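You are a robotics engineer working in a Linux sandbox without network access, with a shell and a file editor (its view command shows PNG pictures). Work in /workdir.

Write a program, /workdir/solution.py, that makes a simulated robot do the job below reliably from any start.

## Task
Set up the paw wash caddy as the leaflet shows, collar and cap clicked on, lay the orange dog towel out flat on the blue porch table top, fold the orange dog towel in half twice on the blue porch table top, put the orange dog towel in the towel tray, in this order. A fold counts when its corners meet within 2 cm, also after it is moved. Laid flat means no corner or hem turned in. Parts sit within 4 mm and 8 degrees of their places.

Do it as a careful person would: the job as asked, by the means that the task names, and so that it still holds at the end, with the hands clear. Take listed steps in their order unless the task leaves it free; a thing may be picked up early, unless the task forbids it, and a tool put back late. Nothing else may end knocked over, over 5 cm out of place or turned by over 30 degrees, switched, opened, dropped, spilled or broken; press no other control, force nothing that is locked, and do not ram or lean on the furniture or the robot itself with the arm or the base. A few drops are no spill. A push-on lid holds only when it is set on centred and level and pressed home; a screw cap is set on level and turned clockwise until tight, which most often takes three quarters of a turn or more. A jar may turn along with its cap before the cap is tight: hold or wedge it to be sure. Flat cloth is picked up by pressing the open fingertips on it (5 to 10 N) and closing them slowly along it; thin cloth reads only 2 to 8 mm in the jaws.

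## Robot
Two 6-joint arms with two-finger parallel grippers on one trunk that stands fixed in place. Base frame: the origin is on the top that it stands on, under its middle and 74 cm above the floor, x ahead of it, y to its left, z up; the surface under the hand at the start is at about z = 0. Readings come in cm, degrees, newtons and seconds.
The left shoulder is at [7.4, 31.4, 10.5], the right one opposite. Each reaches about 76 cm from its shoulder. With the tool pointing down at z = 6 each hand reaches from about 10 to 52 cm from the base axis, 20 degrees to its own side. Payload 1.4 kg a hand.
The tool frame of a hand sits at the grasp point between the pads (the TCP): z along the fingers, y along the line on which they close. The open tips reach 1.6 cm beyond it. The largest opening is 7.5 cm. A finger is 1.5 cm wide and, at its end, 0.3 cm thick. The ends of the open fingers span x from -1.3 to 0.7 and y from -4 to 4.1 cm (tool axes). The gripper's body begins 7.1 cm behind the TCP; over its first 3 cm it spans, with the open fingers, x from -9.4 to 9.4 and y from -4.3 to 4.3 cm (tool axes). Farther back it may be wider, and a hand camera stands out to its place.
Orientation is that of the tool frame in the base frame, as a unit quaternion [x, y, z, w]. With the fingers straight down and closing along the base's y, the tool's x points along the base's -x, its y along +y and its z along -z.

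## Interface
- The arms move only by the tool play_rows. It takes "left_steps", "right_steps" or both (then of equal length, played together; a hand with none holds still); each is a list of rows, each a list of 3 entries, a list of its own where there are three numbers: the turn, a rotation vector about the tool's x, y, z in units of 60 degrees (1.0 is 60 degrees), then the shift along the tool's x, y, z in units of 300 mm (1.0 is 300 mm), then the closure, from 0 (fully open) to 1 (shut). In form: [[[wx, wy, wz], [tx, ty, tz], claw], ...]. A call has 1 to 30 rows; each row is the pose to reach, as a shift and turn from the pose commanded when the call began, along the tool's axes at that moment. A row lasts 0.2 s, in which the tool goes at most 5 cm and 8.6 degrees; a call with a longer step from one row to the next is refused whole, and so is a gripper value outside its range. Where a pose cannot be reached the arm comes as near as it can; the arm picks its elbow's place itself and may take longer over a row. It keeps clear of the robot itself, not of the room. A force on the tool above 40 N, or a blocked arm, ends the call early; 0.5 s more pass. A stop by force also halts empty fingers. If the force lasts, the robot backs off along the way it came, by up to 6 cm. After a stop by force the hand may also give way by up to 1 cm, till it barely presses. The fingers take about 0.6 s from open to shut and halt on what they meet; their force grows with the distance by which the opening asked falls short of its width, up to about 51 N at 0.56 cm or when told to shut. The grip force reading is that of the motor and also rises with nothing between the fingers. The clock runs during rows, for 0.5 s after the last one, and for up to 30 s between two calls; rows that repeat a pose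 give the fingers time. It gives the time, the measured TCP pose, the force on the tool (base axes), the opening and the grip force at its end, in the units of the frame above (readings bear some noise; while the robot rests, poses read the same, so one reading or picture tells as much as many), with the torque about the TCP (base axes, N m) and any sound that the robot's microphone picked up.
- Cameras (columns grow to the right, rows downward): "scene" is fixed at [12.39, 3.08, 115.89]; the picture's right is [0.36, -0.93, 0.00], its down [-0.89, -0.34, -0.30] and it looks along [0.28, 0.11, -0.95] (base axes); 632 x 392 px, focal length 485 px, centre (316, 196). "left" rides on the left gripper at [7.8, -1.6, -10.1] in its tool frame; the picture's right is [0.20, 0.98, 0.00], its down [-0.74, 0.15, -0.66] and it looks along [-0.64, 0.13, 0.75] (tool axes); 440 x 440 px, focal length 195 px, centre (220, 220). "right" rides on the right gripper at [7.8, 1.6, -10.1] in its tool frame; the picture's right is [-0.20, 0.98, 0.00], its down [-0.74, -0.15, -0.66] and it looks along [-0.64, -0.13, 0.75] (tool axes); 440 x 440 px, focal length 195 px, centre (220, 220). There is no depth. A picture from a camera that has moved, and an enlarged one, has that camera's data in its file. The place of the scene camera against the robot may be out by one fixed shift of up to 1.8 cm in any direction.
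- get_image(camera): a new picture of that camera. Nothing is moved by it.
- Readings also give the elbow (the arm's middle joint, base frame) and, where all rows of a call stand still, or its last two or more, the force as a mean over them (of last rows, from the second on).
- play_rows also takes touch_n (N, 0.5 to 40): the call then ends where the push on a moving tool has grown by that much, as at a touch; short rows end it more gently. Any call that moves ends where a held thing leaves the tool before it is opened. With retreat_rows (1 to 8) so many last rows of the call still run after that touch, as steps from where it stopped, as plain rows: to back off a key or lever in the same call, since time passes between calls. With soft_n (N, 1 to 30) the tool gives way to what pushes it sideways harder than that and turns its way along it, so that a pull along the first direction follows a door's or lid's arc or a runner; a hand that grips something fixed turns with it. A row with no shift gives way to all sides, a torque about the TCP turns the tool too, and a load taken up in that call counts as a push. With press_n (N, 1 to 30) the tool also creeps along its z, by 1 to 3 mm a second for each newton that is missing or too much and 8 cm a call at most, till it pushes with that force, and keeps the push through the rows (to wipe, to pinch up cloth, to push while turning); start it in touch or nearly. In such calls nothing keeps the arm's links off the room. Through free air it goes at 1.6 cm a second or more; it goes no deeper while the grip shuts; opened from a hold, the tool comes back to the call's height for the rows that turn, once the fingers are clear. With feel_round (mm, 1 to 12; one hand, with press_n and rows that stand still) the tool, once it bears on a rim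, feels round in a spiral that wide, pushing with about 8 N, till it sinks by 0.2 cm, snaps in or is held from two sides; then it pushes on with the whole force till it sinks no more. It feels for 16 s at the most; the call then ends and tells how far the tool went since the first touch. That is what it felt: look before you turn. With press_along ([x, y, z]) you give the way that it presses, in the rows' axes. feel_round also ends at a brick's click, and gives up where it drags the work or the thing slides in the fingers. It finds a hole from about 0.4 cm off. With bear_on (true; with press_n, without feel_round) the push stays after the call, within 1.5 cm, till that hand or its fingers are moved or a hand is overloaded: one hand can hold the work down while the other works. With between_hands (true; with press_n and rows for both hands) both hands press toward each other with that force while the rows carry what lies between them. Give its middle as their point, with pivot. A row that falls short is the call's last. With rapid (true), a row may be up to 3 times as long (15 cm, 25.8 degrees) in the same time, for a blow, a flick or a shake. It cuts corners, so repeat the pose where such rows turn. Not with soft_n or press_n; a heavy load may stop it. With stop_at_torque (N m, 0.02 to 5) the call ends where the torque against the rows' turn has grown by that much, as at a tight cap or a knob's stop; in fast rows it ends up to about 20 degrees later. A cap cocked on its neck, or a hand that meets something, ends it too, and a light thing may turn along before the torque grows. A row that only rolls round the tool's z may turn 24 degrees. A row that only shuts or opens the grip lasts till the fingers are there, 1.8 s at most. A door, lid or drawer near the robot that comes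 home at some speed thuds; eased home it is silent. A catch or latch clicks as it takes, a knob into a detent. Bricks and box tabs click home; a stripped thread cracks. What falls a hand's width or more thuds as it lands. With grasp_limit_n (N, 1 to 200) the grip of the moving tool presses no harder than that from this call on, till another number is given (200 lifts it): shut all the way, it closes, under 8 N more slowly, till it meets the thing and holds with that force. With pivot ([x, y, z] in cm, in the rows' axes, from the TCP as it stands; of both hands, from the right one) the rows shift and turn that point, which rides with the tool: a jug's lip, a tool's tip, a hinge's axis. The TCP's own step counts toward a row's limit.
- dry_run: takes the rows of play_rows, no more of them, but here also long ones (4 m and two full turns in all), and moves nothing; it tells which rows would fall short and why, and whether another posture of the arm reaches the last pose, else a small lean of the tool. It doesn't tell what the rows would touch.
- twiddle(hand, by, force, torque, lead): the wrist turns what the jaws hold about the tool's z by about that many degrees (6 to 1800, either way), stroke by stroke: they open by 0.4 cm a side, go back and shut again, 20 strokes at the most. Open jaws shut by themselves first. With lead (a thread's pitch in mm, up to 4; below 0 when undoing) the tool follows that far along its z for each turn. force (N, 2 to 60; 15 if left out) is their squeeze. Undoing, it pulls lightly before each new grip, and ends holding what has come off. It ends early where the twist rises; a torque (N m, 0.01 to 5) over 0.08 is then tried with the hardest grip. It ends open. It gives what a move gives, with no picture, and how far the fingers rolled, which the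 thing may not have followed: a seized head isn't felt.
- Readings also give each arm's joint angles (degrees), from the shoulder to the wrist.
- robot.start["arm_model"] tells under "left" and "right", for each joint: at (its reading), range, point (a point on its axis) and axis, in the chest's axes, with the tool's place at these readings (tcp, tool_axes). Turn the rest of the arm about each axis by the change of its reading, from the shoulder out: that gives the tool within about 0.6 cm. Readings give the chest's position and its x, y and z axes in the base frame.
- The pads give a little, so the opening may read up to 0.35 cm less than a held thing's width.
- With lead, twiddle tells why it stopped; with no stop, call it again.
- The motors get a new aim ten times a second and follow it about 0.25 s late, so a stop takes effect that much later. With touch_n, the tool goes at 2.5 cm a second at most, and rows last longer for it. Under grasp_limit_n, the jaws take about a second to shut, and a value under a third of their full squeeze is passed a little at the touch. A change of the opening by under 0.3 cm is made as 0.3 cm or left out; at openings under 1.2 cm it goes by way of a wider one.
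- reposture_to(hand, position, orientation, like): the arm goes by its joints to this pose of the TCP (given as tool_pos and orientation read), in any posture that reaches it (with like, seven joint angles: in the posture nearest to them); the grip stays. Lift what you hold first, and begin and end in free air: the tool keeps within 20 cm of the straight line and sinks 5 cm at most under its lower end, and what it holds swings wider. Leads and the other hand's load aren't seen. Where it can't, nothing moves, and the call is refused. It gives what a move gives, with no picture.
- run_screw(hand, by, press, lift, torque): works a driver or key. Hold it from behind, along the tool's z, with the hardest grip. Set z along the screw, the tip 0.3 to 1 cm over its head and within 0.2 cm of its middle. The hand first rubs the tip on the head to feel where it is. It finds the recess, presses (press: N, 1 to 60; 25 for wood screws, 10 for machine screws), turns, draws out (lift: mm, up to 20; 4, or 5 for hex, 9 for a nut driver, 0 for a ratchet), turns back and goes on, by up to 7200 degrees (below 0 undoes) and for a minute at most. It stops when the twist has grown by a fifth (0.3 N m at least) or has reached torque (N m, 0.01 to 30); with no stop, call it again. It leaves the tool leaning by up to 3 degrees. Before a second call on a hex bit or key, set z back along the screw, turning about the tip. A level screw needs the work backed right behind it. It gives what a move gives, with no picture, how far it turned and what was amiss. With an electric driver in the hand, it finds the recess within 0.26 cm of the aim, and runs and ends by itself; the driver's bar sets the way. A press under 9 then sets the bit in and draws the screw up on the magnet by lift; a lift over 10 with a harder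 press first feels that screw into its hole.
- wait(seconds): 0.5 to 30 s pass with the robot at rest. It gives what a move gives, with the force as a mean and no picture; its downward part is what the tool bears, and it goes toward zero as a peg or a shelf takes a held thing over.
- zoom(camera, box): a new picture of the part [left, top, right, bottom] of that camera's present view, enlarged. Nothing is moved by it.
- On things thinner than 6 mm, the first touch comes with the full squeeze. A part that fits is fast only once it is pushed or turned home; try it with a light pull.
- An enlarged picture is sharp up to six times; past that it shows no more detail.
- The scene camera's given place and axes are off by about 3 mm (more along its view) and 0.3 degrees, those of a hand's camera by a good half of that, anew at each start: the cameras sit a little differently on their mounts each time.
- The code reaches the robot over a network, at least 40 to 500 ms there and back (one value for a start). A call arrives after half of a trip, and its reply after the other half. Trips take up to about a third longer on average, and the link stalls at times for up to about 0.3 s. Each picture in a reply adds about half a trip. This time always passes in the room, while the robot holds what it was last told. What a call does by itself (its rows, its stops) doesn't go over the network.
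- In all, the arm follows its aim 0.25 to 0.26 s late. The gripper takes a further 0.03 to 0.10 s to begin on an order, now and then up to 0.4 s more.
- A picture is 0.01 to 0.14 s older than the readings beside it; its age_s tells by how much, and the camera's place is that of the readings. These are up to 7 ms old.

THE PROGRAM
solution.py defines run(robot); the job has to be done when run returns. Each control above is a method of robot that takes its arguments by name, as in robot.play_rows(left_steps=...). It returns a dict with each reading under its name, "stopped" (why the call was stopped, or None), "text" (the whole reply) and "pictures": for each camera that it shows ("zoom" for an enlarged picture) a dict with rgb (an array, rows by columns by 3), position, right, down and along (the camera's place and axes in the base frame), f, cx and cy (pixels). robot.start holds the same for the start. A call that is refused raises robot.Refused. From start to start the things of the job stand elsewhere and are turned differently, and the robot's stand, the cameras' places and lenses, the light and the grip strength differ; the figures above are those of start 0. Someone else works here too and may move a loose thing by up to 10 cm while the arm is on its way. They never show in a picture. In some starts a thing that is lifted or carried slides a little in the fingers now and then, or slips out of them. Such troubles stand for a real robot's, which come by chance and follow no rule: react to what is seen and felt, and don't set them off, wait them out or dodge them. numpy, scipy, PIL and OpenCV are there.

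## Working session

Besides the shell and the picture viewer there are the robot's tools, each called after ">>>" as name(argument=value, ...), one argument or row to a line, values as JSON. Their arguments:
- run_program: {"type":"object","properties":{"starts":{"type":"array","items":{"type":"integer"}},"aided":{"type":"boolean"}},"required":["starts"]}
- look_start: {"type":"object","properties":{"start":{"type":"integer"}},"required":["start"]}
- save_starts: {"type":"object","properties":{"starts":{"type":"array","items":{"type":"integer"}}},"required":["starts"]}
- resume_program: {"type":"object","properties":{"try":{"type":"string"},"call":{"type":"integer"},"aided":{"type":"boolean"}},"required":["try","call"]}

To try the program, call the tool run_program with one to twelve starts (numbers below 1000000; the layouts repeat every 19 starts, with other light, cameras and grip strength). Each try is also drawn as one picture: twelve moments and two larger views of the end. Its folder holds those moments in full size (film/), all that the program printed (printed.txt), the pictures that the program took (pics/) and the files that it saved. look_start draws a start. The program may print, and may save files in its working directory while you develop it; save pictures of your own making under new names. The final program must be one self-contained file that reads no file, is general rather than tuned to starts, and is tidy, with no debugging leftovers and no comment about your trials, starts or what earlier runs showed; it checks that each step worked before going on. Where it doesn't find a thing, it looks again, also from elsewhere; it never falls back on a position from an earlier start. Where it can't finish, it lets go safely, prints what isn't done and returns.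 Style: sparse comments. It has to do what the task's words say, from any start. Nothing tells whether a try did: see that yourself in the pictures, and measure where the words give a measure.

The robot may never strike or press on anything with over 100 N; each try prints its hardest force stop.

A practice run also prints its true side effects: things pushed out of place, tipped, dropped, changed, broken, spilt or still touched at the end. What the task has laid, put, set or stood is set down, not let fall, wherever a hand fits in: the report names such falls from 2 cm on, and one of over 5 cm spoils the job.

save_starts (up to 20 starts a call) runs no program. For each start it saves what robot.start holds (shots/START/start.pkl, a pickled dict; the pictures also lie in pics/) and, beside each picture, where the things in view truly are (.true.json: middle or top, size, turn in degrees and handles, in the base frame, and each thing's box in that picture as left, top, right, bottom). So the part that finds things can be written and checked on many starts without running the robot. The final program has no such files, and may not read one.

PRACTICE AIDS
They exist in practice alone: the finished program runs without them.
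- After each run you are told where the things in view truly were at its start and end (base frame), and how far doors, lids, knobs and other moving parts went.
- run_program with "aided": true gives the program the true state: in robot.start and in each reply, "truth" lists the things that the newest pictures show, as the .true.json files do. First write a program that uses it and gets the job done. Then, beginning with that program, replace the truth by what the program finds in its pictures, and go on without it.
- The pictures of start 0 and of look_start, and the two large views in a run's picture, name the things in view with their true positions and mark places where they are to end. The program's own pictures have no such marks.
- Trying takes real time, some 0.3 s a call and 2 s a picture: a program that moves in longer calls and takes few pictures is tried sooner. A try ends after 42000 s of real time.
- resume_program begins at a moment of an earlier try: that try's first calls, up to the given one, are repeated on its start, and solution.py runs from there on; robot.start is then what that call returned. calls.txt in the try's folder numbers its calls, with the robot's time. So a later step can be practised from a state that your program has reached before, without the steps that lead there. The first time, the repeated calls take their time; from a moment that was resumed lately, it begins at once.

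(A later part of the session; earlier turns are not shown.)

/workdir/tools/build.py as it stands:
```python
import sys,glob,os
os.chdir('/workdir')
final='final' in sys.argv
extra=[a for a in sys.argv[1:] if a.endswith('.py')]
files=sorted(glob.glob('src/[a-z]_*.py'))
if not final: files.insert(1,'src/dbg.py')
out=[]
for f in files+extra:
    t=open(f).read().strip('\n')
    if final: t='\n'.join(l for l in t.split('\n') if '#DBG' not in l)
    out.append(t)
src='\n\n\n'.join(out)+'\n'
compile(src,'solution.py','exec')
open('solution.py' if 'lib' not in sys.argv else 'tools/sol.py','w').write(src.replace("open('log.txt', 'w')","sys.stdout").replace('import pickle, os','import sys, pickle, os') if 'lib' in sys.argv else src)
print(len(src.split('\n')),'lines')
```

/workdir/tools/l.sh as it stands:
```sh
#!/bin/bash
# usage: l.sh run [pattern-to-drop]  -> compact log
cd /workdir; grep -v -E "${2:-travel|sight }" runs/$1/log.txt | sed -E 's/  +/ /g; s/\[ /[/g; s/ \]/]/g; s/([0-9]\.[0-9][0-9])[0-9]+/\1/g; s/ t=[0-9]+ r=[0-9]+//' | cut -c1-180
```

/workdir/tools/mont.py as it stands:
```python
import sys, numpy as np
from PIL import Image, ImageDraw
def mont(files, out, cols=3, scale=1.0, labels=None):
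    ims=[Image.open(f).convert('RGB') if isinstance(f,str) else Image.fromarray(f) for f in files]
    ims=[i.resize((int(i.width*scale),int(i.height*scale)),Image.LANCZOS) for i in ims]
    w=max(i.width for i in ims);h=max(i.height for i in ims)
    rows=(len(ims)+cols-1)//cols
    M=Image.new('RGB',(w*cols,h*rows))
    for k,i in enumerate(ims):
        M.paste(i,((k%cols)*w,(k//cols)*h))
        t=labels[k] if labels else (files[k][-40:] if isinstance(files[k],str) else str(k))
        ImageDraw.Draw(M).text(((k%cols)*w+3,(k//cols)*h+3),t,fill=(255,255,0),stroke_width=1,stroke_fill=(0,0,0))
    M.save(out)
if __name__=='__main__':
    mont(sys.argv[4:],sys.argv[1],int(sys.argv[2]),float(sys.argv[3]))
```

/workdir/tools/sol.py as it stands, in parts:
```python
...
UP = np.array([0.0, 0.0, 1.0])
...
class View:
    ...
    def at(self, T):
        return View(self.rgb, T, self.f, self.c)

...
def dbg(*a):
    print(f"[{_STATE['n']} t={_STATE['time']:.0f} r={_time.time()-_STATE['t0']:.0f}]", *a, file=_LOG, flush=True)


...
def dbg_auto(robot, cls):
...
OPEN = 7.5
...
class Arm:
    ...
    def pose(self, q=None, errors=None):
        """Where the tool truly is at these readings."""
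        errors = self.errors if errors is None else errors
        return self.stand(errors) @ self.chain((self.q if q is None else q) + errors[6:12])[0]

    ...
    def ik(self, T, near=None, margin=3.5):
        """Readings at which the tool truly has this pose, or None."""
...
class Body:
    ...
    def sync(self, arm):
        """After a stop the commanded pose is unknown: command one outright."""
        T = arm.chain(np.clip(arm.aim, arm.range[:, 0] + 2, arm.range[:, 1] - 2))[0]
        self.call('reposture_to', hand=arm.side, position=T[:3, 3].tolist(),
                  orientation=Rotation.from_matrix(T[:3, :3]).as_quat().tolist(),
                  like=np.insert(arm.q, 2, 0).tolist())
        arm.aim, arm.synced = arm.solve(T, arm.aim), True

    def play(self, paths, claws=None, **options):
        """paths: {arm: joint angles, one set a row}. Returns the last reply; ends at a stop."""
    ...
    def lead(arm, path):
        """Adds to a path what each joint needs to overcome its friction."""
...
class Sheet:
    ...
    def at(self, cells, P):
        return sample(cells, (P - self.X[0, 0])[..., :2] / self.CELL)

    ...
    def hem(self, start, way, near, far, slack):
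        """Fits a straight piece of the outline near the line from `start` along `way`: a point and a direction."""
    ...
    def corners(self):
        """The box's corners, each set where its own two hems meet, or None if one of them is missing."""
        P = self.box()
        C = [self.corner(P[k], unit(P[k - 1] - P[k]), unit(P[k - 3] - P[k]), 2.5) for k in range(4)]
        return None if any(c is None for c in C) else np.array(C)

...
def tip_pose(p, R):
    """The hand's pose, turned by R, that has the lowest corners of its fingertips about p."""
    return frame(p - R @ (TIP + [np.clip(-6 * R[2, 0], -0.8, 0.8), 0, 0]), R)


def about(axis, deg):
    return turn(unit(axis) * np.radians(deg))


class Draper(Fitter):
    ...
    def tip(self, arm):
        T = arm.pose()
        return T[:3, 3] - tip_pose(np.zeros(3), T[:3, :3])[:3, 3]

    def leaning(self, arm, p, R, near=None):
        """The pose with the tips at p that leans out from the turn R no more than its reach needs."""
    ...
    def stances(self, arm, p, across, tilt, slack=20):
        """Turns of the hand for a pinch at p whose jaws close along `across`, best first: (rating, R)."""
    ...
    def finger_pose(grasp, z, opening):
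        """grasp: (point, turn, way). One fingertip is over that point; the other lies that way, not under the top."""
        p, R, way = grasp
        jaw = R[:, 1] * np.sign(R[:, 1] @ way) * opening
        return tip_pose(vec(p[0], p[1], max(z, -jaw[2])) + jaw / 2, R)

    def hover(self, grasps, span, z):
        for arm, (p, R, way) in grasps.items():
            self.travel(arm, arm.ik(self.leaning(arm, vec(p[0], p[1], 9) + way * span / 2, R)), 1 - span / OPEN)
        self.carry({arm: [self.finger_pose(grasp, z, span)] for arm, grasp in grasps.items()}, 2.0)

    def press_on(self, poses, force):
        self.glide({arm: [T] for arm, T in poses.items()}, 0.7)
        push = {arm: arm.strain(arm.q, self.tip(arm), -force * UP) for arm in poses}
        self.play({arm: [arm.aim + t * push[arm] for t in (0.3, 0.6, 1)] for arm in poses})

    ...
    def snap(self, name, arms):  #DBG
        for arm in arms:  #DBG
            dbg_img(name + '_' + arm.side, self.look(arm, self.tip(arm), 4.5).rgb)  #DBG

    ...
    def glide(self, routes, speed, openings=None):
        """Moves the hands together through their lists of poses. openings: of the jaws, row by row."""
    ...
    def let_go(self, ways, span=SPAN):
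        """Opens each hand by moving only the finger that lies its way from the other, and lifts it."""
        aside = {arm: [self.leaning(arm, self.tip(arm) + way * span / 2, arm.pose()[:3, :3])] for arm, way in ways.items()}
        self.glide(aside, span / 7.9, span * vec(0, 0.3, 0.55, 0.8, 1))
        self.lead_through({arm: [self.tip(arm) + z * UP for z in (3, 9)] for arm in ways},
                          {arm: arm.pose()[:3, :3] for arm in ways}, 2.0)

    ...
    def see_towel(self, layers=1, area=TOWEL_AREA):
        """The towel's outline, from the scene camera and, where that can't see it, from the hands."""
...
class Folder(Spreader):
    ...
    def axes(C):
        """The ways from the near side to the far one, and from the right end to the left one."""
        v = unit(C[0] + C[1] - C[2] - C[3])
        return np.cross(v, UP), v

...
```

```bash
cd /workdir && cat tools/folds.py | head -60; python3 tools/folds.py 043 | cut -c1-220; grep -h "TOWEL tray" -A1 runs/043_*/log.txt | cut -c1-200 | head -40
```

```text
import re,glob,sys,numpy as np
np.set_printoptions(suppress=True,precision=1,linewidth=220)
num=lambda s:[float(x) for x in re.findall(r'-?\d+\.?\d*(?:e-?\d+)?',s)]
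def fm(a): return '('+','.join('%.1f'%x for x in a)+')'
for f in sorted(glob.glob('/workdir/runs/%s_start*/log.txt'%sys.argv[1])):
    L=[l.split('] ',1) for l in open(f) if l.startswith('[')]
    st=None
    for h,l in L:
        n=h[1:].split()[0]
        if l.startswith('TOWEL '):
            name=l.split()[1]; c=np.array(num(l)[:12]).reshape(4,3)
            if name=='half':
                # order: top left, bottom left, bottom right, top right
                left=np.argsort(-c[:,1]); l2,r2=left[:2],left[2:]
                A,B=sorted(l2,key=lambda i:-c[i,2]); D,C=sorted(r2,key=lambda i:-c[i,2])
                st=dict(i=[A,B,C,D],s=f"{f.split('/')[-2][9:]}/{n} F1 L{fm(c[A,:2]-c[B,:2])} R{fm(c[D,:2]-c[C,:2])} z{fm(c[[A,D],2])}")
            elif st and name in('quarter','tray'):
                q=c[st['i']]; m=np.linalg.norm(q[:,None,:2]-q[:,:2],axis=2).max()
                if name=='quarter': print(st['s'],'| Q A%s B%s D%s'%tuple(fm(q[k,:2]-q[2,:2]) for k in(0,1,3)),'max %.1f'%m,end=' ')
                else:
                    d=q[:,:2]-q[2,:2]; d=np.c_[-d[:,1],d[:,0]]
                    print('     tray A%s B%s D%s'%tuple(fm(d[k]) for k in(0,1,3)),'max %.1f'%m)
                st['q']=name=='quarter'
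        elif st and l.startswith('grip') and len(num(l))==1 and 'q' not in st: st['s']+=' g%.2f'%num(l)[0]
        elif st and l.startswith('b far'): st['s']+=' b'+fm(num(l))
        elif st and l.startswith('folded?') and st.get('q'): k=num(l); print('sil',fm(k[8:12]),'led',k[-1]); st['q']=False
        elif st and l.startswith('pile'): print('     pile',num(l)[3])
43/501 F1 L(2.6,-1.0) R(1.7,-0.2) z(1.1,0.4) g0.27 b(4.8,9.9,8.2) | Q A(1.8,1.7) B(5.6,19.6) D(1.7,-0.3) max 20.4 44/658 F1 L(-0.8,-1.0) R(0.0,-0.4) z(1.3,1.4) g0.48 b(5.0,6.0,6.2) | Q A(-2.0,-0.4) B(-2.3,0.7) D(-0.2,-0.
44/789 F1 L(0.2,-1.7) R(-0.6,-1.1) z(2.0,1.5) g0.38 b(5.3,6.4,5.2) | Q A(-2.4,-0.7) B(-2.3,-0.6) D(-0.7,-1.0) max 2.5 sil (-0.7,0.2,0.3,0.1) led 1.7
44/1220 F1 L(0.2,-1.2) R(-0.4,-0.6) z(1.5,0.8) g0.53 b(5.1,8.7,8.4) | Q A(-1.0,1.8) B(-1.3,3.6) D(-0.3,-0.7) max 4.4 sil (1.4,0.2,1.3,-0.5) led 4.8
     pile 1.37
     tray A(-1.5,1.2) B(-1.3,3.3) D(-1.3,-1.8) max 5.1
46/381 F1 L(0.0,-1.3) R(0.2,-0.1) z(1.9,1.4) g0.46 b(4.9,8.8,8.8) | Q A(-0.4,2.1) B(-0.8,3.6) D(0.5,0.1) max 3.7 sil (0.7,-0.0,0.8,-0.3) led 3.3
46/510 F1 L(-2.4,0.8) R(0.2,-0.8) z(0.3,1.2) g0.48 b(5.2,9.1,8.1) | Q A(-1.1,2.0) B(1.4,0.8) D(0.1,-0.8) max 3.0 sil (-0.3,0.5,0.5,1.4) led 3.0
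46/645 F1 L(0.5,-1.0) R(-0.1,-0.5) z(1.5,1.4) g0.42 b(4.9,8.8,8.8) | Q A(-0.5,0.1) B(-1.1,1.5) D(0.0,-0.5) max 2.3 sil (-0.5,0.3,0.3,-0.5) led 2.4
     pile 1.82
     tray A(-1.6,-0.4) B(-2.0,1.5) D(-0.4,-0.2) max 2.5
48/594 F1 L(0.7,-1.4) R(-0.5,-0.8) z(1.0,0.9) g0.31 b(5.4,9.1,6.8) | Q A(0.3,2.4) B(-0.7,4.0) D(-0.4,-0.7) max 4.7 sil (0.1,-0.2,0.4,-0.3) led 5.1
48/754 F1 L(1.7,-1.4) R(-0.1,-1.2) z(1.4,1.4) g0.22 b(5.0,7.7,7.1) | Q A(-1.1,15.1) B(-2.1,1.0) D(0.0,-1.1) max 16.2 sil (0.1,1.0,0.1,-0.9) led 6.5
50/404 F1 L(0.0,-1.1) R(-0.2,-0.4) z(1.6,1.3) g0.38 b(5.2,10.0,7.8) | Q A(0.8,2.0) B(0.0,3.3) D(0.0,-0.2) max 3.5 sil (-0.1,0.4,0.3,1.0) led 2.9
50/644 F1 L(0.5,-0.9) R(-0.3,-0.8) z(1.3,1.0) g0.49 b(5.0,8.4,7.9) | Q A(-1.0,-0.8) B(-1.6,0.4) D(-0.1,-0.9) max 2.0 sil (-0.3,0.2,0.4,0.3) led 2.0
50/817 F1 L(0.4,-1.4) R(-0.3,-0.5) z(1.8,1.2) g0.42 b(5.3,10.7,10.7) | Q A(0.8,1.3) B(0.4,2.9) D(-0.2,-0.6) max 3.6 sil (0.1,0.7,0.5,0.8) led 3.2
     pile 1.52
     tray A(0.9,0.7) B(-0.4,1.7) D(-0.4,-1.4) max 3.1
51/681 F1 L(1.2,-0.7) R(-0.7,-0.6) z(0.8,0.7) g0.38 b(5.2,7.7,6.4) | Q A(0.0,0.2) B(-2.3,2.1) D(-0.4,-0.5) max 3.2 sil (-0.7,-0.0,-0.0,0.0) led 2.4
51/866 F1 L(0.3,-1.5) R(-0.7,-1.0) z(3.0,1.3) g0.38 b(5.5,5.5,4.4) | Q A(-4.6,18.1) B(-2.2,1.0) D(-0.7,-1.0) max 19.5 sil (-0.5,0.2,0.1,-0.3) led 3.8
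52/462 F1 L(-1.3,1.2) R(-0.2,-0.7) z(0.3,1.2) g0.40 b(5.2,8.7,8.7) | Q A(-1.0,2.4) B(1.1,1.3) D(-0.1,-0.6) max 3.1 sil (-0.2,0.2,0.3,1.3) led 2.9
52/661 F1 L(-0.3,-1.1) R(-0.1,0.0) z(1.3,1.2) g0.43 b(5.1,9.0,7.5) | Q A(0.2,1.5) B(-0.8,3.1) D(0.1,0.1) max 3.2 sil (-0.2,0.5,-0.1,0.1) led 2.2
52/899 F1 L(-0.9,-1.0) R(-0.1,-0.6) z(2.3,1.4) g0.47 b(5.1,8.0,7.4) | Q A(-0.7,-0.8) B(-0.6,0.2) D(0.0,-0.7) max 1.1 sil (-0.7,0.1,0.3,-0.3) led 2.0
     pile 1.66
     tray A(4.9,-3.3) B(6.3,-2.6) D(6.2,-2.9) max 6.8
53/741 F1 L(1.6,-1.4) R(0.2,-0.4) z(0.5,1.2) g0.35 b(5.1,8.3,6.6) | Q A(1.2,1.5) B(-0.9,2.3) D(0.4,-0.4) max 3.0 sil (0.1,0.5,-0.1,0.6) led 3.9
53/970 F1 L(-3.1,1.8) R(0.3,-1.1) z(0.3,1.1) g0.29 b(4.5,9.8,7.9) | Q A(6.4,16.6) B(2.2,1.4) D(0.5,-1.1) max 18.7 53/1123 F1 L(-1.8,1.4) R(0.2,-0.9) z(0.3,0.9) g0.48 b(5.1,7.3,7.3) | Q A(-2.5,-0.2) B(-0.7,-0.7) D(0.2,-0.
     pile 1.5
     tray A(-2.6,-2.3) B(-0.6,-2.5) D(0.8,-2.0) max 3.5
55/432 F1 L(-2.0,1.7) R(-0.1,-1.3) z(0.4,1.6) g0.35 b(5.3,8.6,6.9) | Q A(-2.3,1.0) B(-1.3,-1.2) D(-0.1,-1.2) max 3.1 sil (-1.0,-0.0,1.1,-0.2) led 4.7
55/768 F1 L(0.0,-1.2) R(-0.5,-1.2) z(1.4,1.0) g0.43 b(5.0,7.9,7.9) | Q A(-0.8,-1.4) B(-0.7,-0.4) D(-0.4,-1.2) max 1.6 sil (-0.6,0.0,0.6,-0.5) led 1.9
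55/921 F1 L(-0.2,-1.4) R(-0.6,-0.8) z(2.3,1.6) g0.27 b(4.5,9.3,7.9) | Q A(-0.9,1.0) B(7.3,16.9) D(-0.5,-0.7) max 19.3 
[1273 t=2839 r=6811] TOWEL tray [[33.7, -41.4, 2.3], [31.6, -41.2, 2.2], [28.6, -41.4, 1.1], [30.4, -42.7, 1.2]] top 3.4
[1273 t=2839 r=6811]    A-B [ 2.1 -0.2] D-C [ 1.8 -1.3] B-C [3.  0.2] A-D [3.3 1.3] max 5.1
--
[699 t=1064 r=2446] TOWEL tray [[29.7, -42.2, 2.0], [31.6, -41.8, 2.7], [30.1, -43.8, 0.9], [29.9, -43.4, 1.6]] top 3.8
[699 t=1064 r=2446]    A-B [-1.9 -0.4] D-C [-0.2  0.4] B-C [1.5 2. ] A-D [-0.2  1.2] max 2.5
--
[870 t=1408 r=3505] TOWEL tray [[31.9, -40.9, 3.0], [30.9, -42.2, 2.2], [28.8, -40.9, 1.4], [30.2, -41.3, 0.9]] top 3.9
[870 t=1408 r=3505]    A-B [1.  1.3] D-C [ 1.4 -0.4] B-C [ 2.1 -1.3] A-D [1.7 0.4] max 3.1
--
[952 t=1751 r=4630] TOWEL tray [[33.1, -32.8, 1.3], [30.2, -39.0, 0.7], [29.8, -37.7, 1.1], [30.5, -39.1, 1.3]] top 5.0
[952 t=1751 r=4630]    A-B [2.9 6.2] D-C [ 0.7 -1.4] B-C [ 0.4 -1.3] A-D [2.6 6.3] max 6.84
--
[1177 t=2305 r=5819] TOWEL tray [[32.0, -41.2, 0.7], [30.0, -42.0, 0.8], [29.5, -40.6, 1.5], [29.7, -38.6, 4.1]] top 4.5
[1177 t=2305 r=5819]    A-B [2.  0.8] D-C [0.2 2. ] B-C [ 0.5 -1.4] A-D [ 2.3 -2.6] max 3.47
```

```bash
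cd /workdir && ls runs | tail -30; ls runs/047_start46 | head -60; nproc; free -g | head -2; python3 -c "import mujoco" ; python3 -c "import numba"; which gcc g++ cc clang
```

```text
036_start2
037_start2
038_start38
038_start41
038_start42
038_start43
038_start44
038_start45
038_start46
038_start47
039_start38
040_start38
041_start38
042_start38
043_start41
043_start43
043_start44
043_start46
043_start48
043_start49
043_start50
043_start51
043_start52
043_start53
043_start54
043_start55
044_start46
045_start46
046_start46
047_start46
calls.txt
ck_half_384.pkl
ck_quarter_411.pkl
d0352_sheet.jpg
d0356_corner_left.jpg
d0358_corner_right.jpg
d0364_shut_left.jpg
d0365_shut_right.jpg
d0367_corner_left.jpg
d0368_corner_right.jpg
d0370_corner_left.jpg
d0371_corner_right.jpg
d0373_corner_left.jpg
d0374_corner_right.jpg
d0376_down_left.jpg
d0377_down_right.jpg
d0383_sheet.jpg
d0384_towel_half.jpg
d0389_wedge0_left.jpg
d0391_wedge1_left.jpg
d0394_wedge2_left.jpg
d0396_corner_scene.jpg
d0397_corner_scene.jpg
d0398_towel_drag.jpg
d0400_corner_left.jpg
d0401_corner_left.jpg
d0404_down_left.jpg
d0410_sheet.jpg
d0411_towel_quarter.jpg
film
film.png
log.txt
pics
printed.txt
solution.py
2
               total        used        free      shared  buff/cache   available
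Mem:               3           0           3           0           0           3Traceback (most recent call last):
  File "<string>", line 1, in <module>
    import numba
ModuleNotFoundError: No module named 'numba'
which: no gcc in (/usr/local/sbin:/usr/local/bin:/usr/sbin:/usr/bin:/sbin:/bin)
which: no g++ in (/usr/local/sbin:/usr/local/bin:/usr/sbin:/usr/bin:/sbin:/bin)
which: no cc in (/usr/local/sbin:/usr/local/bin:/usr/sbin:/usr/bin:/sbin:/bin)
which: no clang in (/usr/local/sbin:/usr/local/bin:/usr/sbin:/usr/bin:/sbin:/bin)
```

```bash
cd /workdir && python3 tools/mont.py v/a.png 2 1.0 runs/047_start46/d0391_wedge1_left.jpg runs/047_start46/d0364_shut_left.jpg runs/047_start46/d0404_down_left.jpg runs/047_start46/d0376_down_left.jpg && python3 -c "
from PIL import Image; print(Image.open('/workdir/v/a.png').size)"
```

```text
(880, 880)
```

View /workdir/v/a.png

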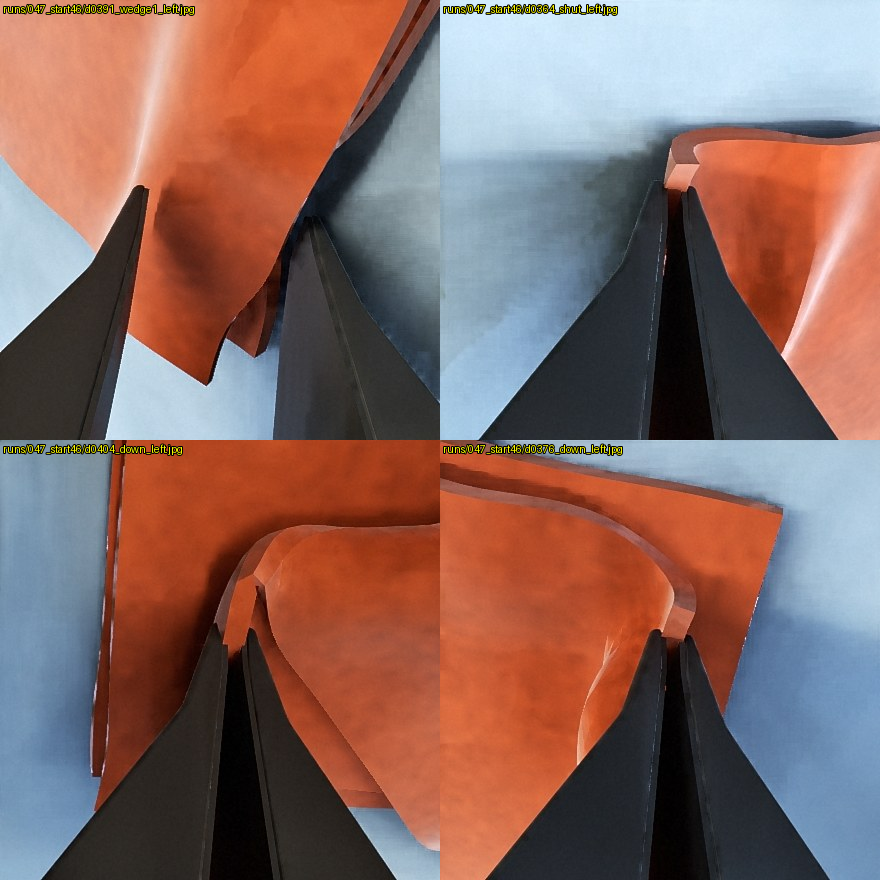

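```bash
cd /workdir && cat > /tmp/exp.py <<'EOF'
def scoop(w, grasps, span, force, top, more, rows, fixed):
    w.press_on({arm: w.finger_pose(g, top - 0.1, span) for arm, g in grasps.items()}, force)
    pressed = {arm: w.tip(arm) - R[:, 1] * np.sign(R[:, 1] @ way) * span / 2 for arm, (_, R, way) in grasps.items()}
    dbg('pressed', *[np.r_[pressed[a] - grasps[a][0], a.force[2]] for a in grasps])
    ts = np.linspace(0, 1, rows + 1); sweep = {}
    for arm, (p, R, way) in grasps.items():
        q = []
        for t in ts:
            o = max(span * (1 - t), 0.6)
            Rt = about(np.cross(UP, way), more * min(1, t * 1.3)) @ R
            jaw = Rt[:, 1] * np.sign(Rt[:, 1] @ way) * o
            q.append(arm.ik(tip_pose(p * [1, 1, 0] + top * UP + jaw / 2 + (0 if fixed else way * (span - o) / 2), Rt), arm.q, 0))
        path = [arm.q + x - q[0] for x in q[1:]]
        led = w.lead(arm, path) if (fixed or more) else path
        first = np.clip(arm.aim - arm.q, *arm.lag) if (fixed or more) else 0
        sweep[arm] = [arm.aim + x - q[0] for x in q[1:] + q[-1:] * 3]
    r = w.play(sweep, {arm: 1 - span * (1 - ts[1:]) / OPEN for arm in grasps})
    for arm in grasps:
        if not arm.synced: w.sync(arm)
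    dbg('shut', *[np.r_[w.tip(a) - grasps[a][0], a.opening] for a in grasps])
    w.play({arm: [arm.q + t * (arm.aim - arm.q) for t in (0.5, 0, 0)] for arm in grasps}, {arm: 1 for arm in grasps})
def trial(w, name, points, inward, depth, span, tilt, more, fixed, force=6, top=0.6, rows=8):
    dbg('TRIAL', name, depth, span, tilt, more, fixed, force)
    grasps = {}
    for arm, c in points.items():
        way = -inward[arm]
        o = [x for x in w.stances(arm, c, way, tilt + more, 0)]
        if not o: dbg('no stance'); return
        grasps[arm] = c + depth * inward[arm], about(np.cross(UP, way), -more) @ o[0][1], way
    w.hover(grasps, span, 2.5)
    scoop(w, grasps, span, force, top, more, rows, fixed)
    turns = {arm: arm.pose()[:3, :3] for arm in grasps}; at = {arm: w.tip(arm) for arm in grasps}
    w.glide({arm: [w.leaning(arm, at[arm] + 2.5 * UP + 0.5 * inward[arm], turns[arm])] for arm in grasps}, 2)
    dbg('RESULT', name, *[a.opening for a in grasps]); w.snap(name, grasps)
    w.glide({arm: [w.leaning(arm, at[arm] + 0.5 * UP + (0 if fixed else 1.0) * inward[arm], turns[arm])] for arm in grasps}, 2)
    w.let_go({arm: -inward[arm] for arm in grasps}, span + 1)
def run(robot):
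    w = dbg_auto(robot, Folder); L, R = w.arms
    V = [('a', 3.0, 4.2, 8, 0, True), ('b', 3.0, 4.2, 8, 20, True), ('c', 2.3, 3.2, 12, 14, True), ('d', 3.0, 4.2, 8, 20, False)]
    for k, (name, *par) in enumerate(V):
        s = w.see_towel(2); C = s.corners(); u, v = w.axes(C)
        ins = (3, 10.5, 6.5, 3)[k]
        pts = {}
        for arm, c in ((L, C[1]), (R, C[2])):
            h = s.hem(c - ins * u, -u, -2, 2, 2.5); pts[arm] = h[0] if h else c - ins * u
        trial(w, 'end_' + name, pts, {L: -v, R: v}, *par)
    for k, (name, *par) in enumerate(V[:3]):
        s = w.see_towel(2); C = s.corners(); u, v = w.axes(C)
        pts = {}
        for arm, c in ((L, C[1] - (6 + 4.5 * k) * v), (R, C[2] + (15 - 4.5 * k) * v)):
            h = s.hem(c, v, -2, 2, 2.5); pts[arm] = h[0] if h else c
        trial(w, 'far_' + name, pts, {L: -u, R: -u}, *par)
EOF
python3 tools/build.py /tmp/exp.py; cat tools/r.sh; cat tools/s.sh
```

```text
2549 lines
#!/bin/bash
# usage: r.sh skip-lines -> compact log of last run; v/a.png side views (upright), v/b.png scene views
cd /workdir; date; R=$(ls runs | tail -1); tools/l.sh $R | tail -n +${1:-1}
python3 - $R <<'P'
from PIL import Image
import glob,sys
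fs=sorted(glob.glob('runs/%s/d*side*.jpg'%sys.argv[1]))[:8]
W=Image.new('RGB',(4*400,400*((len(fs)+3)//4) or 1))
for i,f in enumerate(fs): W.paste(Image.open(f).crop((60,0,380,320)).resize((400,400),Image.LANCZOS).rotate(180),((i%4)*400,(i//4)*400))
W.save('v/a.png')
P
python3 tools/mont.py v/b.png 4 0.6 $(ls runs/$R/d*towel*.jpg)
#!/bin/bash
# usage: s.sh cols scale regex [run] -> compact log + montage of matching pictures
cd /workdir; R=${4:-$(ls runs | tail -1)}; echo $R; tools/l.sh $R; rm -f v/a.png; python3 tools/mont.py v/a.png $1 $2 $(ls runs/$R/d*.jpg | grep -E "$3")
```

>>> resume_program(
  try="047_start46",
  call=384,
  aided=true,
)

```text
start 46: the program crashed; ended at 638 s after 71 calls; force stops 0; side effects: none; picture: runs/048_start46/film.png
truly, at the start (base frame, cm): paw washer middle [29.6, 36.6, 4.1], turned 116.0 degrees; paw soap middle [26.7, 13.5, 5.0], turned -80.0 degrees; paw balm stick middle [53.1, 17.7, 3.8], turned 39.0 degrees; mud brush middle [54.9, 43.9, 3.5], turned 88.0 degrees; bristle liner middle [32.2, 25.1, 4.5], turned 146.0 degrees; splash collar middle [46.8, 47.0, 1.4], turned -30.0 degrees; balm cap middle [34.8, 51.2, 1.1], turned 0.0 degrees; orange dog towel middle [40.7, -4.8, 2.3], its own corners [[45.6, -6.3, 0.3], [50.5, 3.1, 0.3], [45.6, -3.2, 4.6], [35.5, -21.3, 1.9]], 26% lying open; blue porch table top top [57.5, 0.0, 0.0], turned -180.0 degrees; tray top [40.0, -35.0, 0.4], turned -90.0 degrees; towel tray middle [40.0, -35.0, 1.5], turned -90.0 degrees; paw wash caddy middle [50.0, 29.5, 1.5], turned -90.0 degrees
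truly, at the end (base frame, cm): paw washer middle [53.1, 32.8, 4.6], turned 105.0 degrees; paw soap middle [54.1, 25.4, 5.5], turned -46.0 degrees; paw balm stick middle [45.8, 25.3, 4.3], turned 39.0 degrees; mud brush middle [45.2, 33.0, 4.0], turned 76.0 degrees; bristle liner middle [53.1, 32.9, 5.4], turned 162.0 degrees; splash collar middle [53.1, 32.8, 8.9], turned -19.0 degrees; balm cap middle [45.8, 25.3, 7.5], turned -43.0 degrees; orange dog towel middle [30.9, -1.3, 0.7], its own corners [[34.5, 19.0, 0.3], [35.4, 19.7, 1.4], [39.3, -20.7, 1.9], [39.2, -20.0, 0.3]], 50% lying open; blue porch table top top [57.5, 0.0, 0.0], turned -180.0 degrees; tray top [41.4, -36.6, 0.4], turned -86.0 degrees; paw wash caddy middle [50.0, 29.5, 1.5], turned -90.0 degrees; towel tray middle [41.4, -36.6, 1.5], turned -86.0 degrees; leaflet middle [78.8, 17.4, 13.3], turned -85.0 degrees
Traceback (most recent call last):
  File "solution.py", line 2548, in run
    trial(w, 'far_' + name, pts, {L: -u, R: -u}, *par)
    ~~~~~^^^^^^^^^^^^^^^^^^^^^^^^^^^^^^^^^^^^^^^^^^^^^
  File "solution.py", line 2526, in trial
    w.hover(grasps, span, 2.5)
    ~~~~~~~^^^^^^^^^^^^^^^^^^^
  File "solution.py", line 1912, in hover
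    self.travel(arm, arm.ik(self.leaning(arm, vec(p[0], p[1], 9) + way * span / 2, R)), 1 - span / OPEN)
    ~~~~~~~~~~~^^^^^^^^^^^^^^^^^^^^^^^^^^^^^^^^^^^^^^^^^^^^^^^^^^^^^^^^^^^^^^^^^^^^^^^^^^^^^^^^^^^^^^^^^
  File "solution.py", line 1307, in travel
    raise Failed(f"the {arm.side} hand was stopped on its way: {reply['stopped']}")
<run_path>.Failed: the right hand was stopped on its way: out of reach
```

```bash
cd /workdir && tools/s.sh 4 0.7 'end_|far_' | grep -v travel | cut -c1-420
```

```text
048_start46
[384] resumed 047_start46/ck_half_384.pkl 0.0
[387] towel [[35.5, 20.2, 0.3], [36.0, 19.2, 1.3], [37.9, -21.3, 1.4], [37.8, -21.1, 0.4]] open 0.52 top 2.0
[387] TRIAL end_a 3.0 4.2 8 0 True 6
[392] pressed [-0.02 0.13 0.37 6.9] [-0.22 -0.17 0.5 9.5]
[393] shut [-0.03 0.8 0.48 0.49] [-0.2 -0.71 0.34 0.6]
[395] RESULT end_a 0.45 0.45
[403] towel [[35.3, 19.4, 0.3], [36.1, 18.8, 1.7], [38.5, -21.2, 1.5], [37.9, -21.3, 0.3]] open 0.51 top 2.0
[403] TRIAL end_b 3.0 4.2 8 20 True 6
[408] reply play_rows None {'right hand out of reach, approached as far as the arm can': "row 3 (row 3: the arm would meet the robot's body; short by 1.1 cm and 2.0 degrees)"}
[408] pressed [-0.14 0.23 0.39 6.8] [-0.28 0.01 0.61 11.4]
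[411] shut [0.06 0.15 0.48 0.49] [1.06 -0.4 1.21 0.38]
[413] RESULT end_b 0.48 0.38
[421] towel [[34.7, 19.8, 0.3], [35.6, 19.4, 1.4], [39.1, -20.9, 1.5], [38.8, -20.8, 0.3]] open 0.5 top 1.9
[421] TRIAL end_c 2.3 3.2 12 14 True 6
[426] pressed [0.1 0.04 0.5 8.6] [-0.26 -0.23 0.62 9.3]
[427] shut [0.03 0.17 0.31 0.48] [0.07 -0.11 0.42 0.64]
[429] RESULT end_c 0.48 0.38
[437] towel [[34.1, 19.6, 0.3], [35.1, 19.4, 1.3], [39.3, -21.1, 1.7], [39.0, -20.8, 0.3]] open 0.51 top 1.7
[437] TRIAL end_d 3.0 4.2 8 20 False 6
[442] pressed [-0.07 0.18 0.38 6.9] [-0.05 -0.16 0.51 9.2]
[443] shut [-0.13 1.42 0.27 0.62] [0.25 -1.26 0.44 0.7]
[445] RESULT end_d 0.57 0.55
[453] towel [[34.5, 19.0, 0.3], [35.4, 19.7, 1.4], [39.3, -20.7, 1.9], [39.2, -20.0, 0.3]] open 0.5 top 1.9
[453] TRIAL far_a 3.0 4.2 8 0 True 6
[455] reply play_rows None {'right hand out of reach, approached as far as the arm can': 'row 21 (row 21: the arm would meet the other arm; short by 1.4 cm and 3.0 degrees)'}
```

View /workdir/v/a.png

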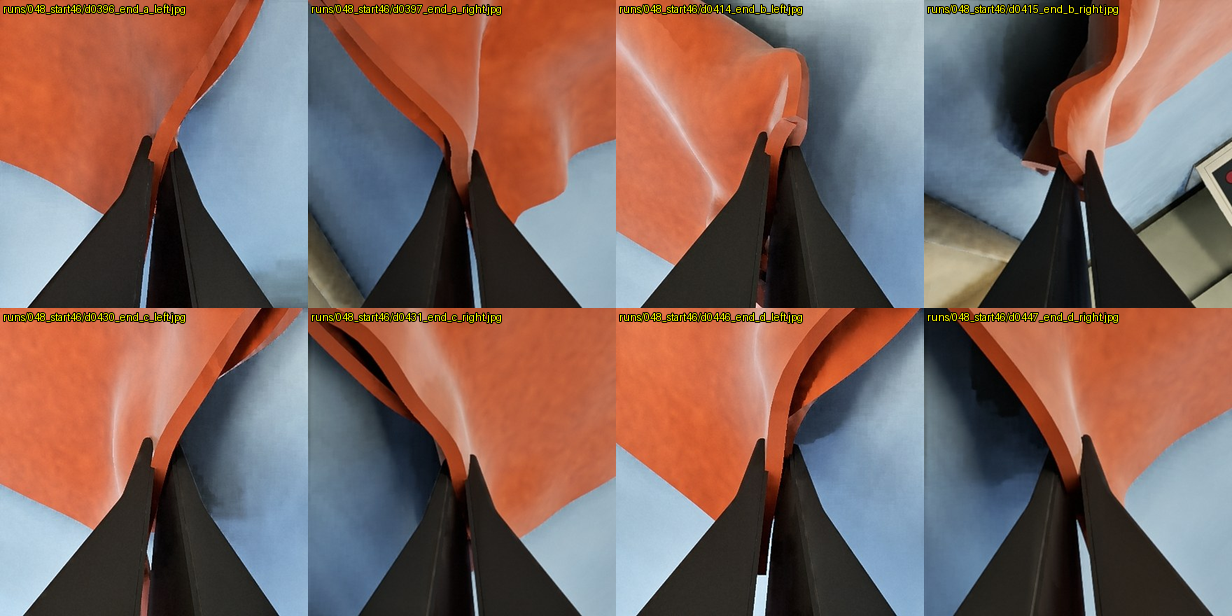

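```bash
cd /workdir; for f in runs/0[34]*/log.txt; do grep -B2 -H "would meet\|refused" $f | cut -c1-260; done | grep -v "^--" | sed 's/runs\///; s/\/log.txt//; s/hand out of reach, approached as far as the arm can//' | tail -70; head -5 runs/048_start46/calls.txt; tail -3 runs/048_start46/calls.txt | cut -c1-400
```

```text
043_start43-[1390 t=2525 r=6237] travel right [ 20.13 -19.22  10.76] height None room 2.8 2.0
043_start43:[1391 t=2529 r=6239]    reply play_rows None {'right ': 'row 15 (row 15: the arm would meet the other arm; short by 0.3 cm and 2.0 degrees)'}
043_start43-[1400 t=2542 r=6248] travel left [18.82 17.74 10.76] height None room 2.8 2.0
043_start43-[1401 t=2546 r=6250] travel right [ 20.13 -19.22  10.76] height None room 2.8 2.0
043_start43:[1402 t=2550 r=6252]    reply play_rows None {'right ': 'row 16 (row 16: the arm would meet the other arm; short by 1.3 cm and 8.0 degrees)'}
043_start43-[1411 t=2562 r=6260] travel left [18.82 17.74 10.76] height None room 2.8 2.0
043_start43-[1412 t=2567 r=6263] travel right [ 20.12 -19.22  10.76] height None room 2.8 2.0
043_start43:[1413 t=2570 r=6265]    reply play_rows None {'right ': 'row 15 (row 15: the arm would meet the other arm; short by 0.3 cm and 2.0 degrees)'}
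043_start43-[1422 t=2583 r=6273] travel left [18.82 17.74 10.76] height None room 2.8 2.0
043_start43-[1423 t=2587 r=6275] travel right [ 20.12 -19.22  10.76] height None room 2.8 2.0
043_start43:[1424 t=2591 r=6277]    reply play_rows None {'right ': 'row 15 (row 15: the arm would meet the other arm; short by 0.3 cm and 2.0 degrees)'}
043_start43-[1433 t=2603 r=6286] travel left [18.82 17.74 10.76] height None room 2.8 2.0
043_start43-[1434 t=2608 r=6288] travel right [ 20.13 -19.22  10.76] height None room 2.8 2.0
043_start43:[1435 t=2611 r=6290]    reply play_rows None {'right ': 'row 15 (row 15: the arm would meet the other arm; short by 0.4 cm and 2.0 degrees)'}
043_start43-[1444 t=2624 r=6299] travel left [18.82 17.74 10.76] height None room 2.8 2.0
043_start43-[1445 t=2628 r=6302] travel right [ 20.13 -19.22  10.76] height None room 2.8 2.0
043_start43:[1446 t=2632 r=6304]    reply play_rows None {'right ': 'row 15 (row 15: the arm would meet the other arm; short by 0.3 cm and 2.0 degrees)'}
043_start43-[1455 t=2645 r=6314] travel left [18.82 17.74 10.76] height None room 2.8 2.0
043_start43-[1456 t=2650 r=6316] travel right [ 20.13 -19.22  10.76] height None room 2.8 2.0
043_start43:[1457 t=2653 r=6318]    reply play_rows None {'right ': 'row 15 (row 15: the arm would meet the other arm; short by 0.3 cm and 2.0 degrees)'}
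043_start48-[807 t=1467 r=3328] travel left [22.76  2.25 10.6 ] height None room 3.5 2.0
043_start48-[808 t=1475 r=3333] travel right [35.2  -7.22 10.6 ] height None room 3.5 2.0
043_start48:[809 t=1479 r=3336]    reply play_rows None {'right ': 'row 20 (row 20: the arm would meet the other arm; short by 0.5 cm and 1.0 degrees)'}
043_start48-[809 t=1479 r=3336] FAILED the right hand was stopped on its way: out of reach
043_start48-[810 t=1481 r=3337] travel left [21.41 37.17 22.  ] height None room 4.3 2.0
043_start48:[811 t=1482 r=3338]    reply play_rows None {'left ': 'row 1 (row 1: the arm would meet the other arm; short by 2.3 cm and 2.0 degrees)'}
043_start49-[123 t=182 r=245] see liner [-1.92 -1.77 -0.  ] 0.14 0.33
043_start49-[123 t=182 r=245] FAILED liner a part was moved
043_start49:[126 t=190 r=252]    reply play_rows None {'left ': "row 27 (row 27: the arm would meet the robot's body; short by 0.6 cm and 5.0 degrees)"}
043_start49-[144 t=224 r=288] see liner [-2.02 -1.56 -0.  ] 0.14 0.26
043_start49-[144 t=224 r=288] FAILED liner a part was moved
043_start49:[147 t=232 r=295]    reply play_rows None {'left ': "row 27 (row 27: the arm would meet the robot's body; short by 0.5 cm and 5.0 degrees)"}
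043_start49-[165 t=265 r=333] see liner [-2.   -1.58 -0.  ] 0.15 0.24
043_start49-[165 t=265 r=333] FAILED liner a part was moved
043_start49:[168 t=272 r=339]    reply play_rows None {'left ': "row 25 (row 25: the arm would meet the robot's body; short by 0.7 cm and 6.0 degrees)"}
043_start51-[720 t=1367 r=2877] grip 0.49 0.46
043_start51-[722 t=1375 r=2968] stretch 9.6 8.6 -3.9 0.7 0.43 0.43
043_start51:[723 t=1380 r=3001]    reply play_rows None {'right ': 'row 16 (row 16: the arm would meet the other arm; short by 1.3 cm and 0.0 degrees)'}
043_start51-[920 t=1796 r=4551] travel right [25.5  -4.88 10.6 ] height None room 3.5 2.0
043_start51-[924 t=1806 r=4570] pressed [-0.19 -0.07  0.36  5.9 ] [-0.12 -0.13  0.65 13.7 ]
043_start51:[925 t=1808 r=4588]    reply play_rows stopped in row 4 (right hand): the held thing left the tool; the commanded pose is now the measured one {'left ': 'row 3 (row 3: the arm would me
043_start51-[925 t=1808 r=4588] shut [ 1.35 -0.29  0.6   1.03  5.4 ] [-0.71 -0.6   0.82  0.84  4.5 ]
043_start51-[926 t=1810 r=4606] grip 0.35 0.46
043_start51:[929 t=1814 r=4648]    reply play_rows None {'right ': 'row 1 (row 1: the arm would meet the other arm; short by 1.2 cm and 2.0 degrees)'}
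043_start51-[929 t=1814 r=4648] FAILED a hand was stopped: out of reach
043_start51:[932 t=1818 r=4674]    reply play_rows None {'right ': 'row 2 (row 2: the arm would meet the other arm; short by 0.3 cm and 1.0 degrees)'}
043_start51:[935 t=1823 r=4702]    reply play_rows None {'left ': 'row 7 (row 7: the arm would meet the other arm; short by 1.9 cm and 3.0 degrees)'}
043_start51:[938 t=1832 r=4731]    reply play_rows None {'right ': 'row 5 (row 5: the arm would meet the other arm; short by 1.6 cm and 0.0 degrees)'}
043_start51:[938 t=1832 r=4731] STOPPED reposture_to was refused: it found no way there; nothing moved
043_start52-[713 t=1268 r=2795] travel right [36.88 -7.81 10.6 ] height None room 3.4 2.0
043_start52-[717 t=1276 r=2822] pressed [ 0.01 -0.03  1.16 16.5 ] [-0.12  0.1   1.06 10.1 ]
043_start52:[718 t=1278 r=2843]    reply play_rows stopped in row 3 (left hand): the held thing left the tool; the commanded pose is now the measured one {'right ': 'row 2 (row 2: the arm would me
043_start52-[718 t=1278 r=2843] shut [-1.29  0.91  1.44  1.87  2.7 ] [ 1.08 -0.4   1.27  1.94  0.1 ]
043_start52-[719 t=1280 r=2871] grip 0.47 0.0
043_start52:[719 t=1280 r=2873] FAILED reposture_to was refused: it found no way there; nothing moved
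043_start52:[722 t=1284 r=2918]    reply play_rows None {'right ': 'row 4 (row 4: the arm would meet the other arm; short by 1.7 cm and 0.0 degrees)'}
043_start55-[698 t=1267 r=2630] travel right [34.99 -1.05 10.6 ] height None room 3.4 2.0
043_start55-[702 t=1275 r=2644] pressed [-0.19  0.    0.42  8.5 ] [-0.19 -0.17  1.11 12.5 ]
043_start55:[703 t=1277 r=2654]    reply play_rows stopped in row 4 (right hand): the held thing left the tool; the commanded pose is now the measured one {'left ': 'row 3 (row 3: the arm would me
043_start55-[979 t=1805 r=4630] grip 0.46 0.41
043_start55-[979 t=1805 r=4631] FAILED the right hand cannot reach [33.  2. 25.]
043_start55:[980 t=1808 r=4647]    reply play_rows None {'left ': 'row 4 (row 4: the arm would meet the other arm; short by 0.9 cm and 2.0 degrees)'}
043_start55:[983 t=1811 r=4673]    reply play_rows None {'left ': 'row 2 (row 2: the arm would meet the other arm; short by 1.3 cm and 0.0 degrees)'}
043_start55:[983 t=1811 r=4674] STOPPED reposture_to was refused: it found no way there; nothing moved
048_start46-[403 t=552 r=127] travel left [25.12 18.64 10.58] height None room 3.1 2.0
048_start46-[404 t=554 r=128] travel right [ 26.94 -21.46  10.55] height None room 3.1 2.0
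048_start46:[408 t=561 r=139]    reply play_rows None {'right ': "row 3 (row 3: the arm would meet the robot's body; short by 1.1 cm and 2.0 degrees)"}
048_start46-[453 t=628 r=282] travel left [35.48 14.45 10.58] height None room 3.1 2.0
048_start46-[454 t=633 r=284] travel right [36.43 -5.28 10.61] height None room 3.4 2.0
048_start46:[455 t=638 r=286]    reply play_rows None {'right ': 'row 21 (row 21: the arm would meet the other arm; short by 1.4 cm and 3.0 degrees)'}
1 0.8 s reposture_to
2 1.7 s reposture_to
3 5.1 s play_rows
4 7.7 s play_rows
5 7.8 s get_image
453 628.4 s zoom
454 632.7 s play_rows
455 637.5 s play_rows
```

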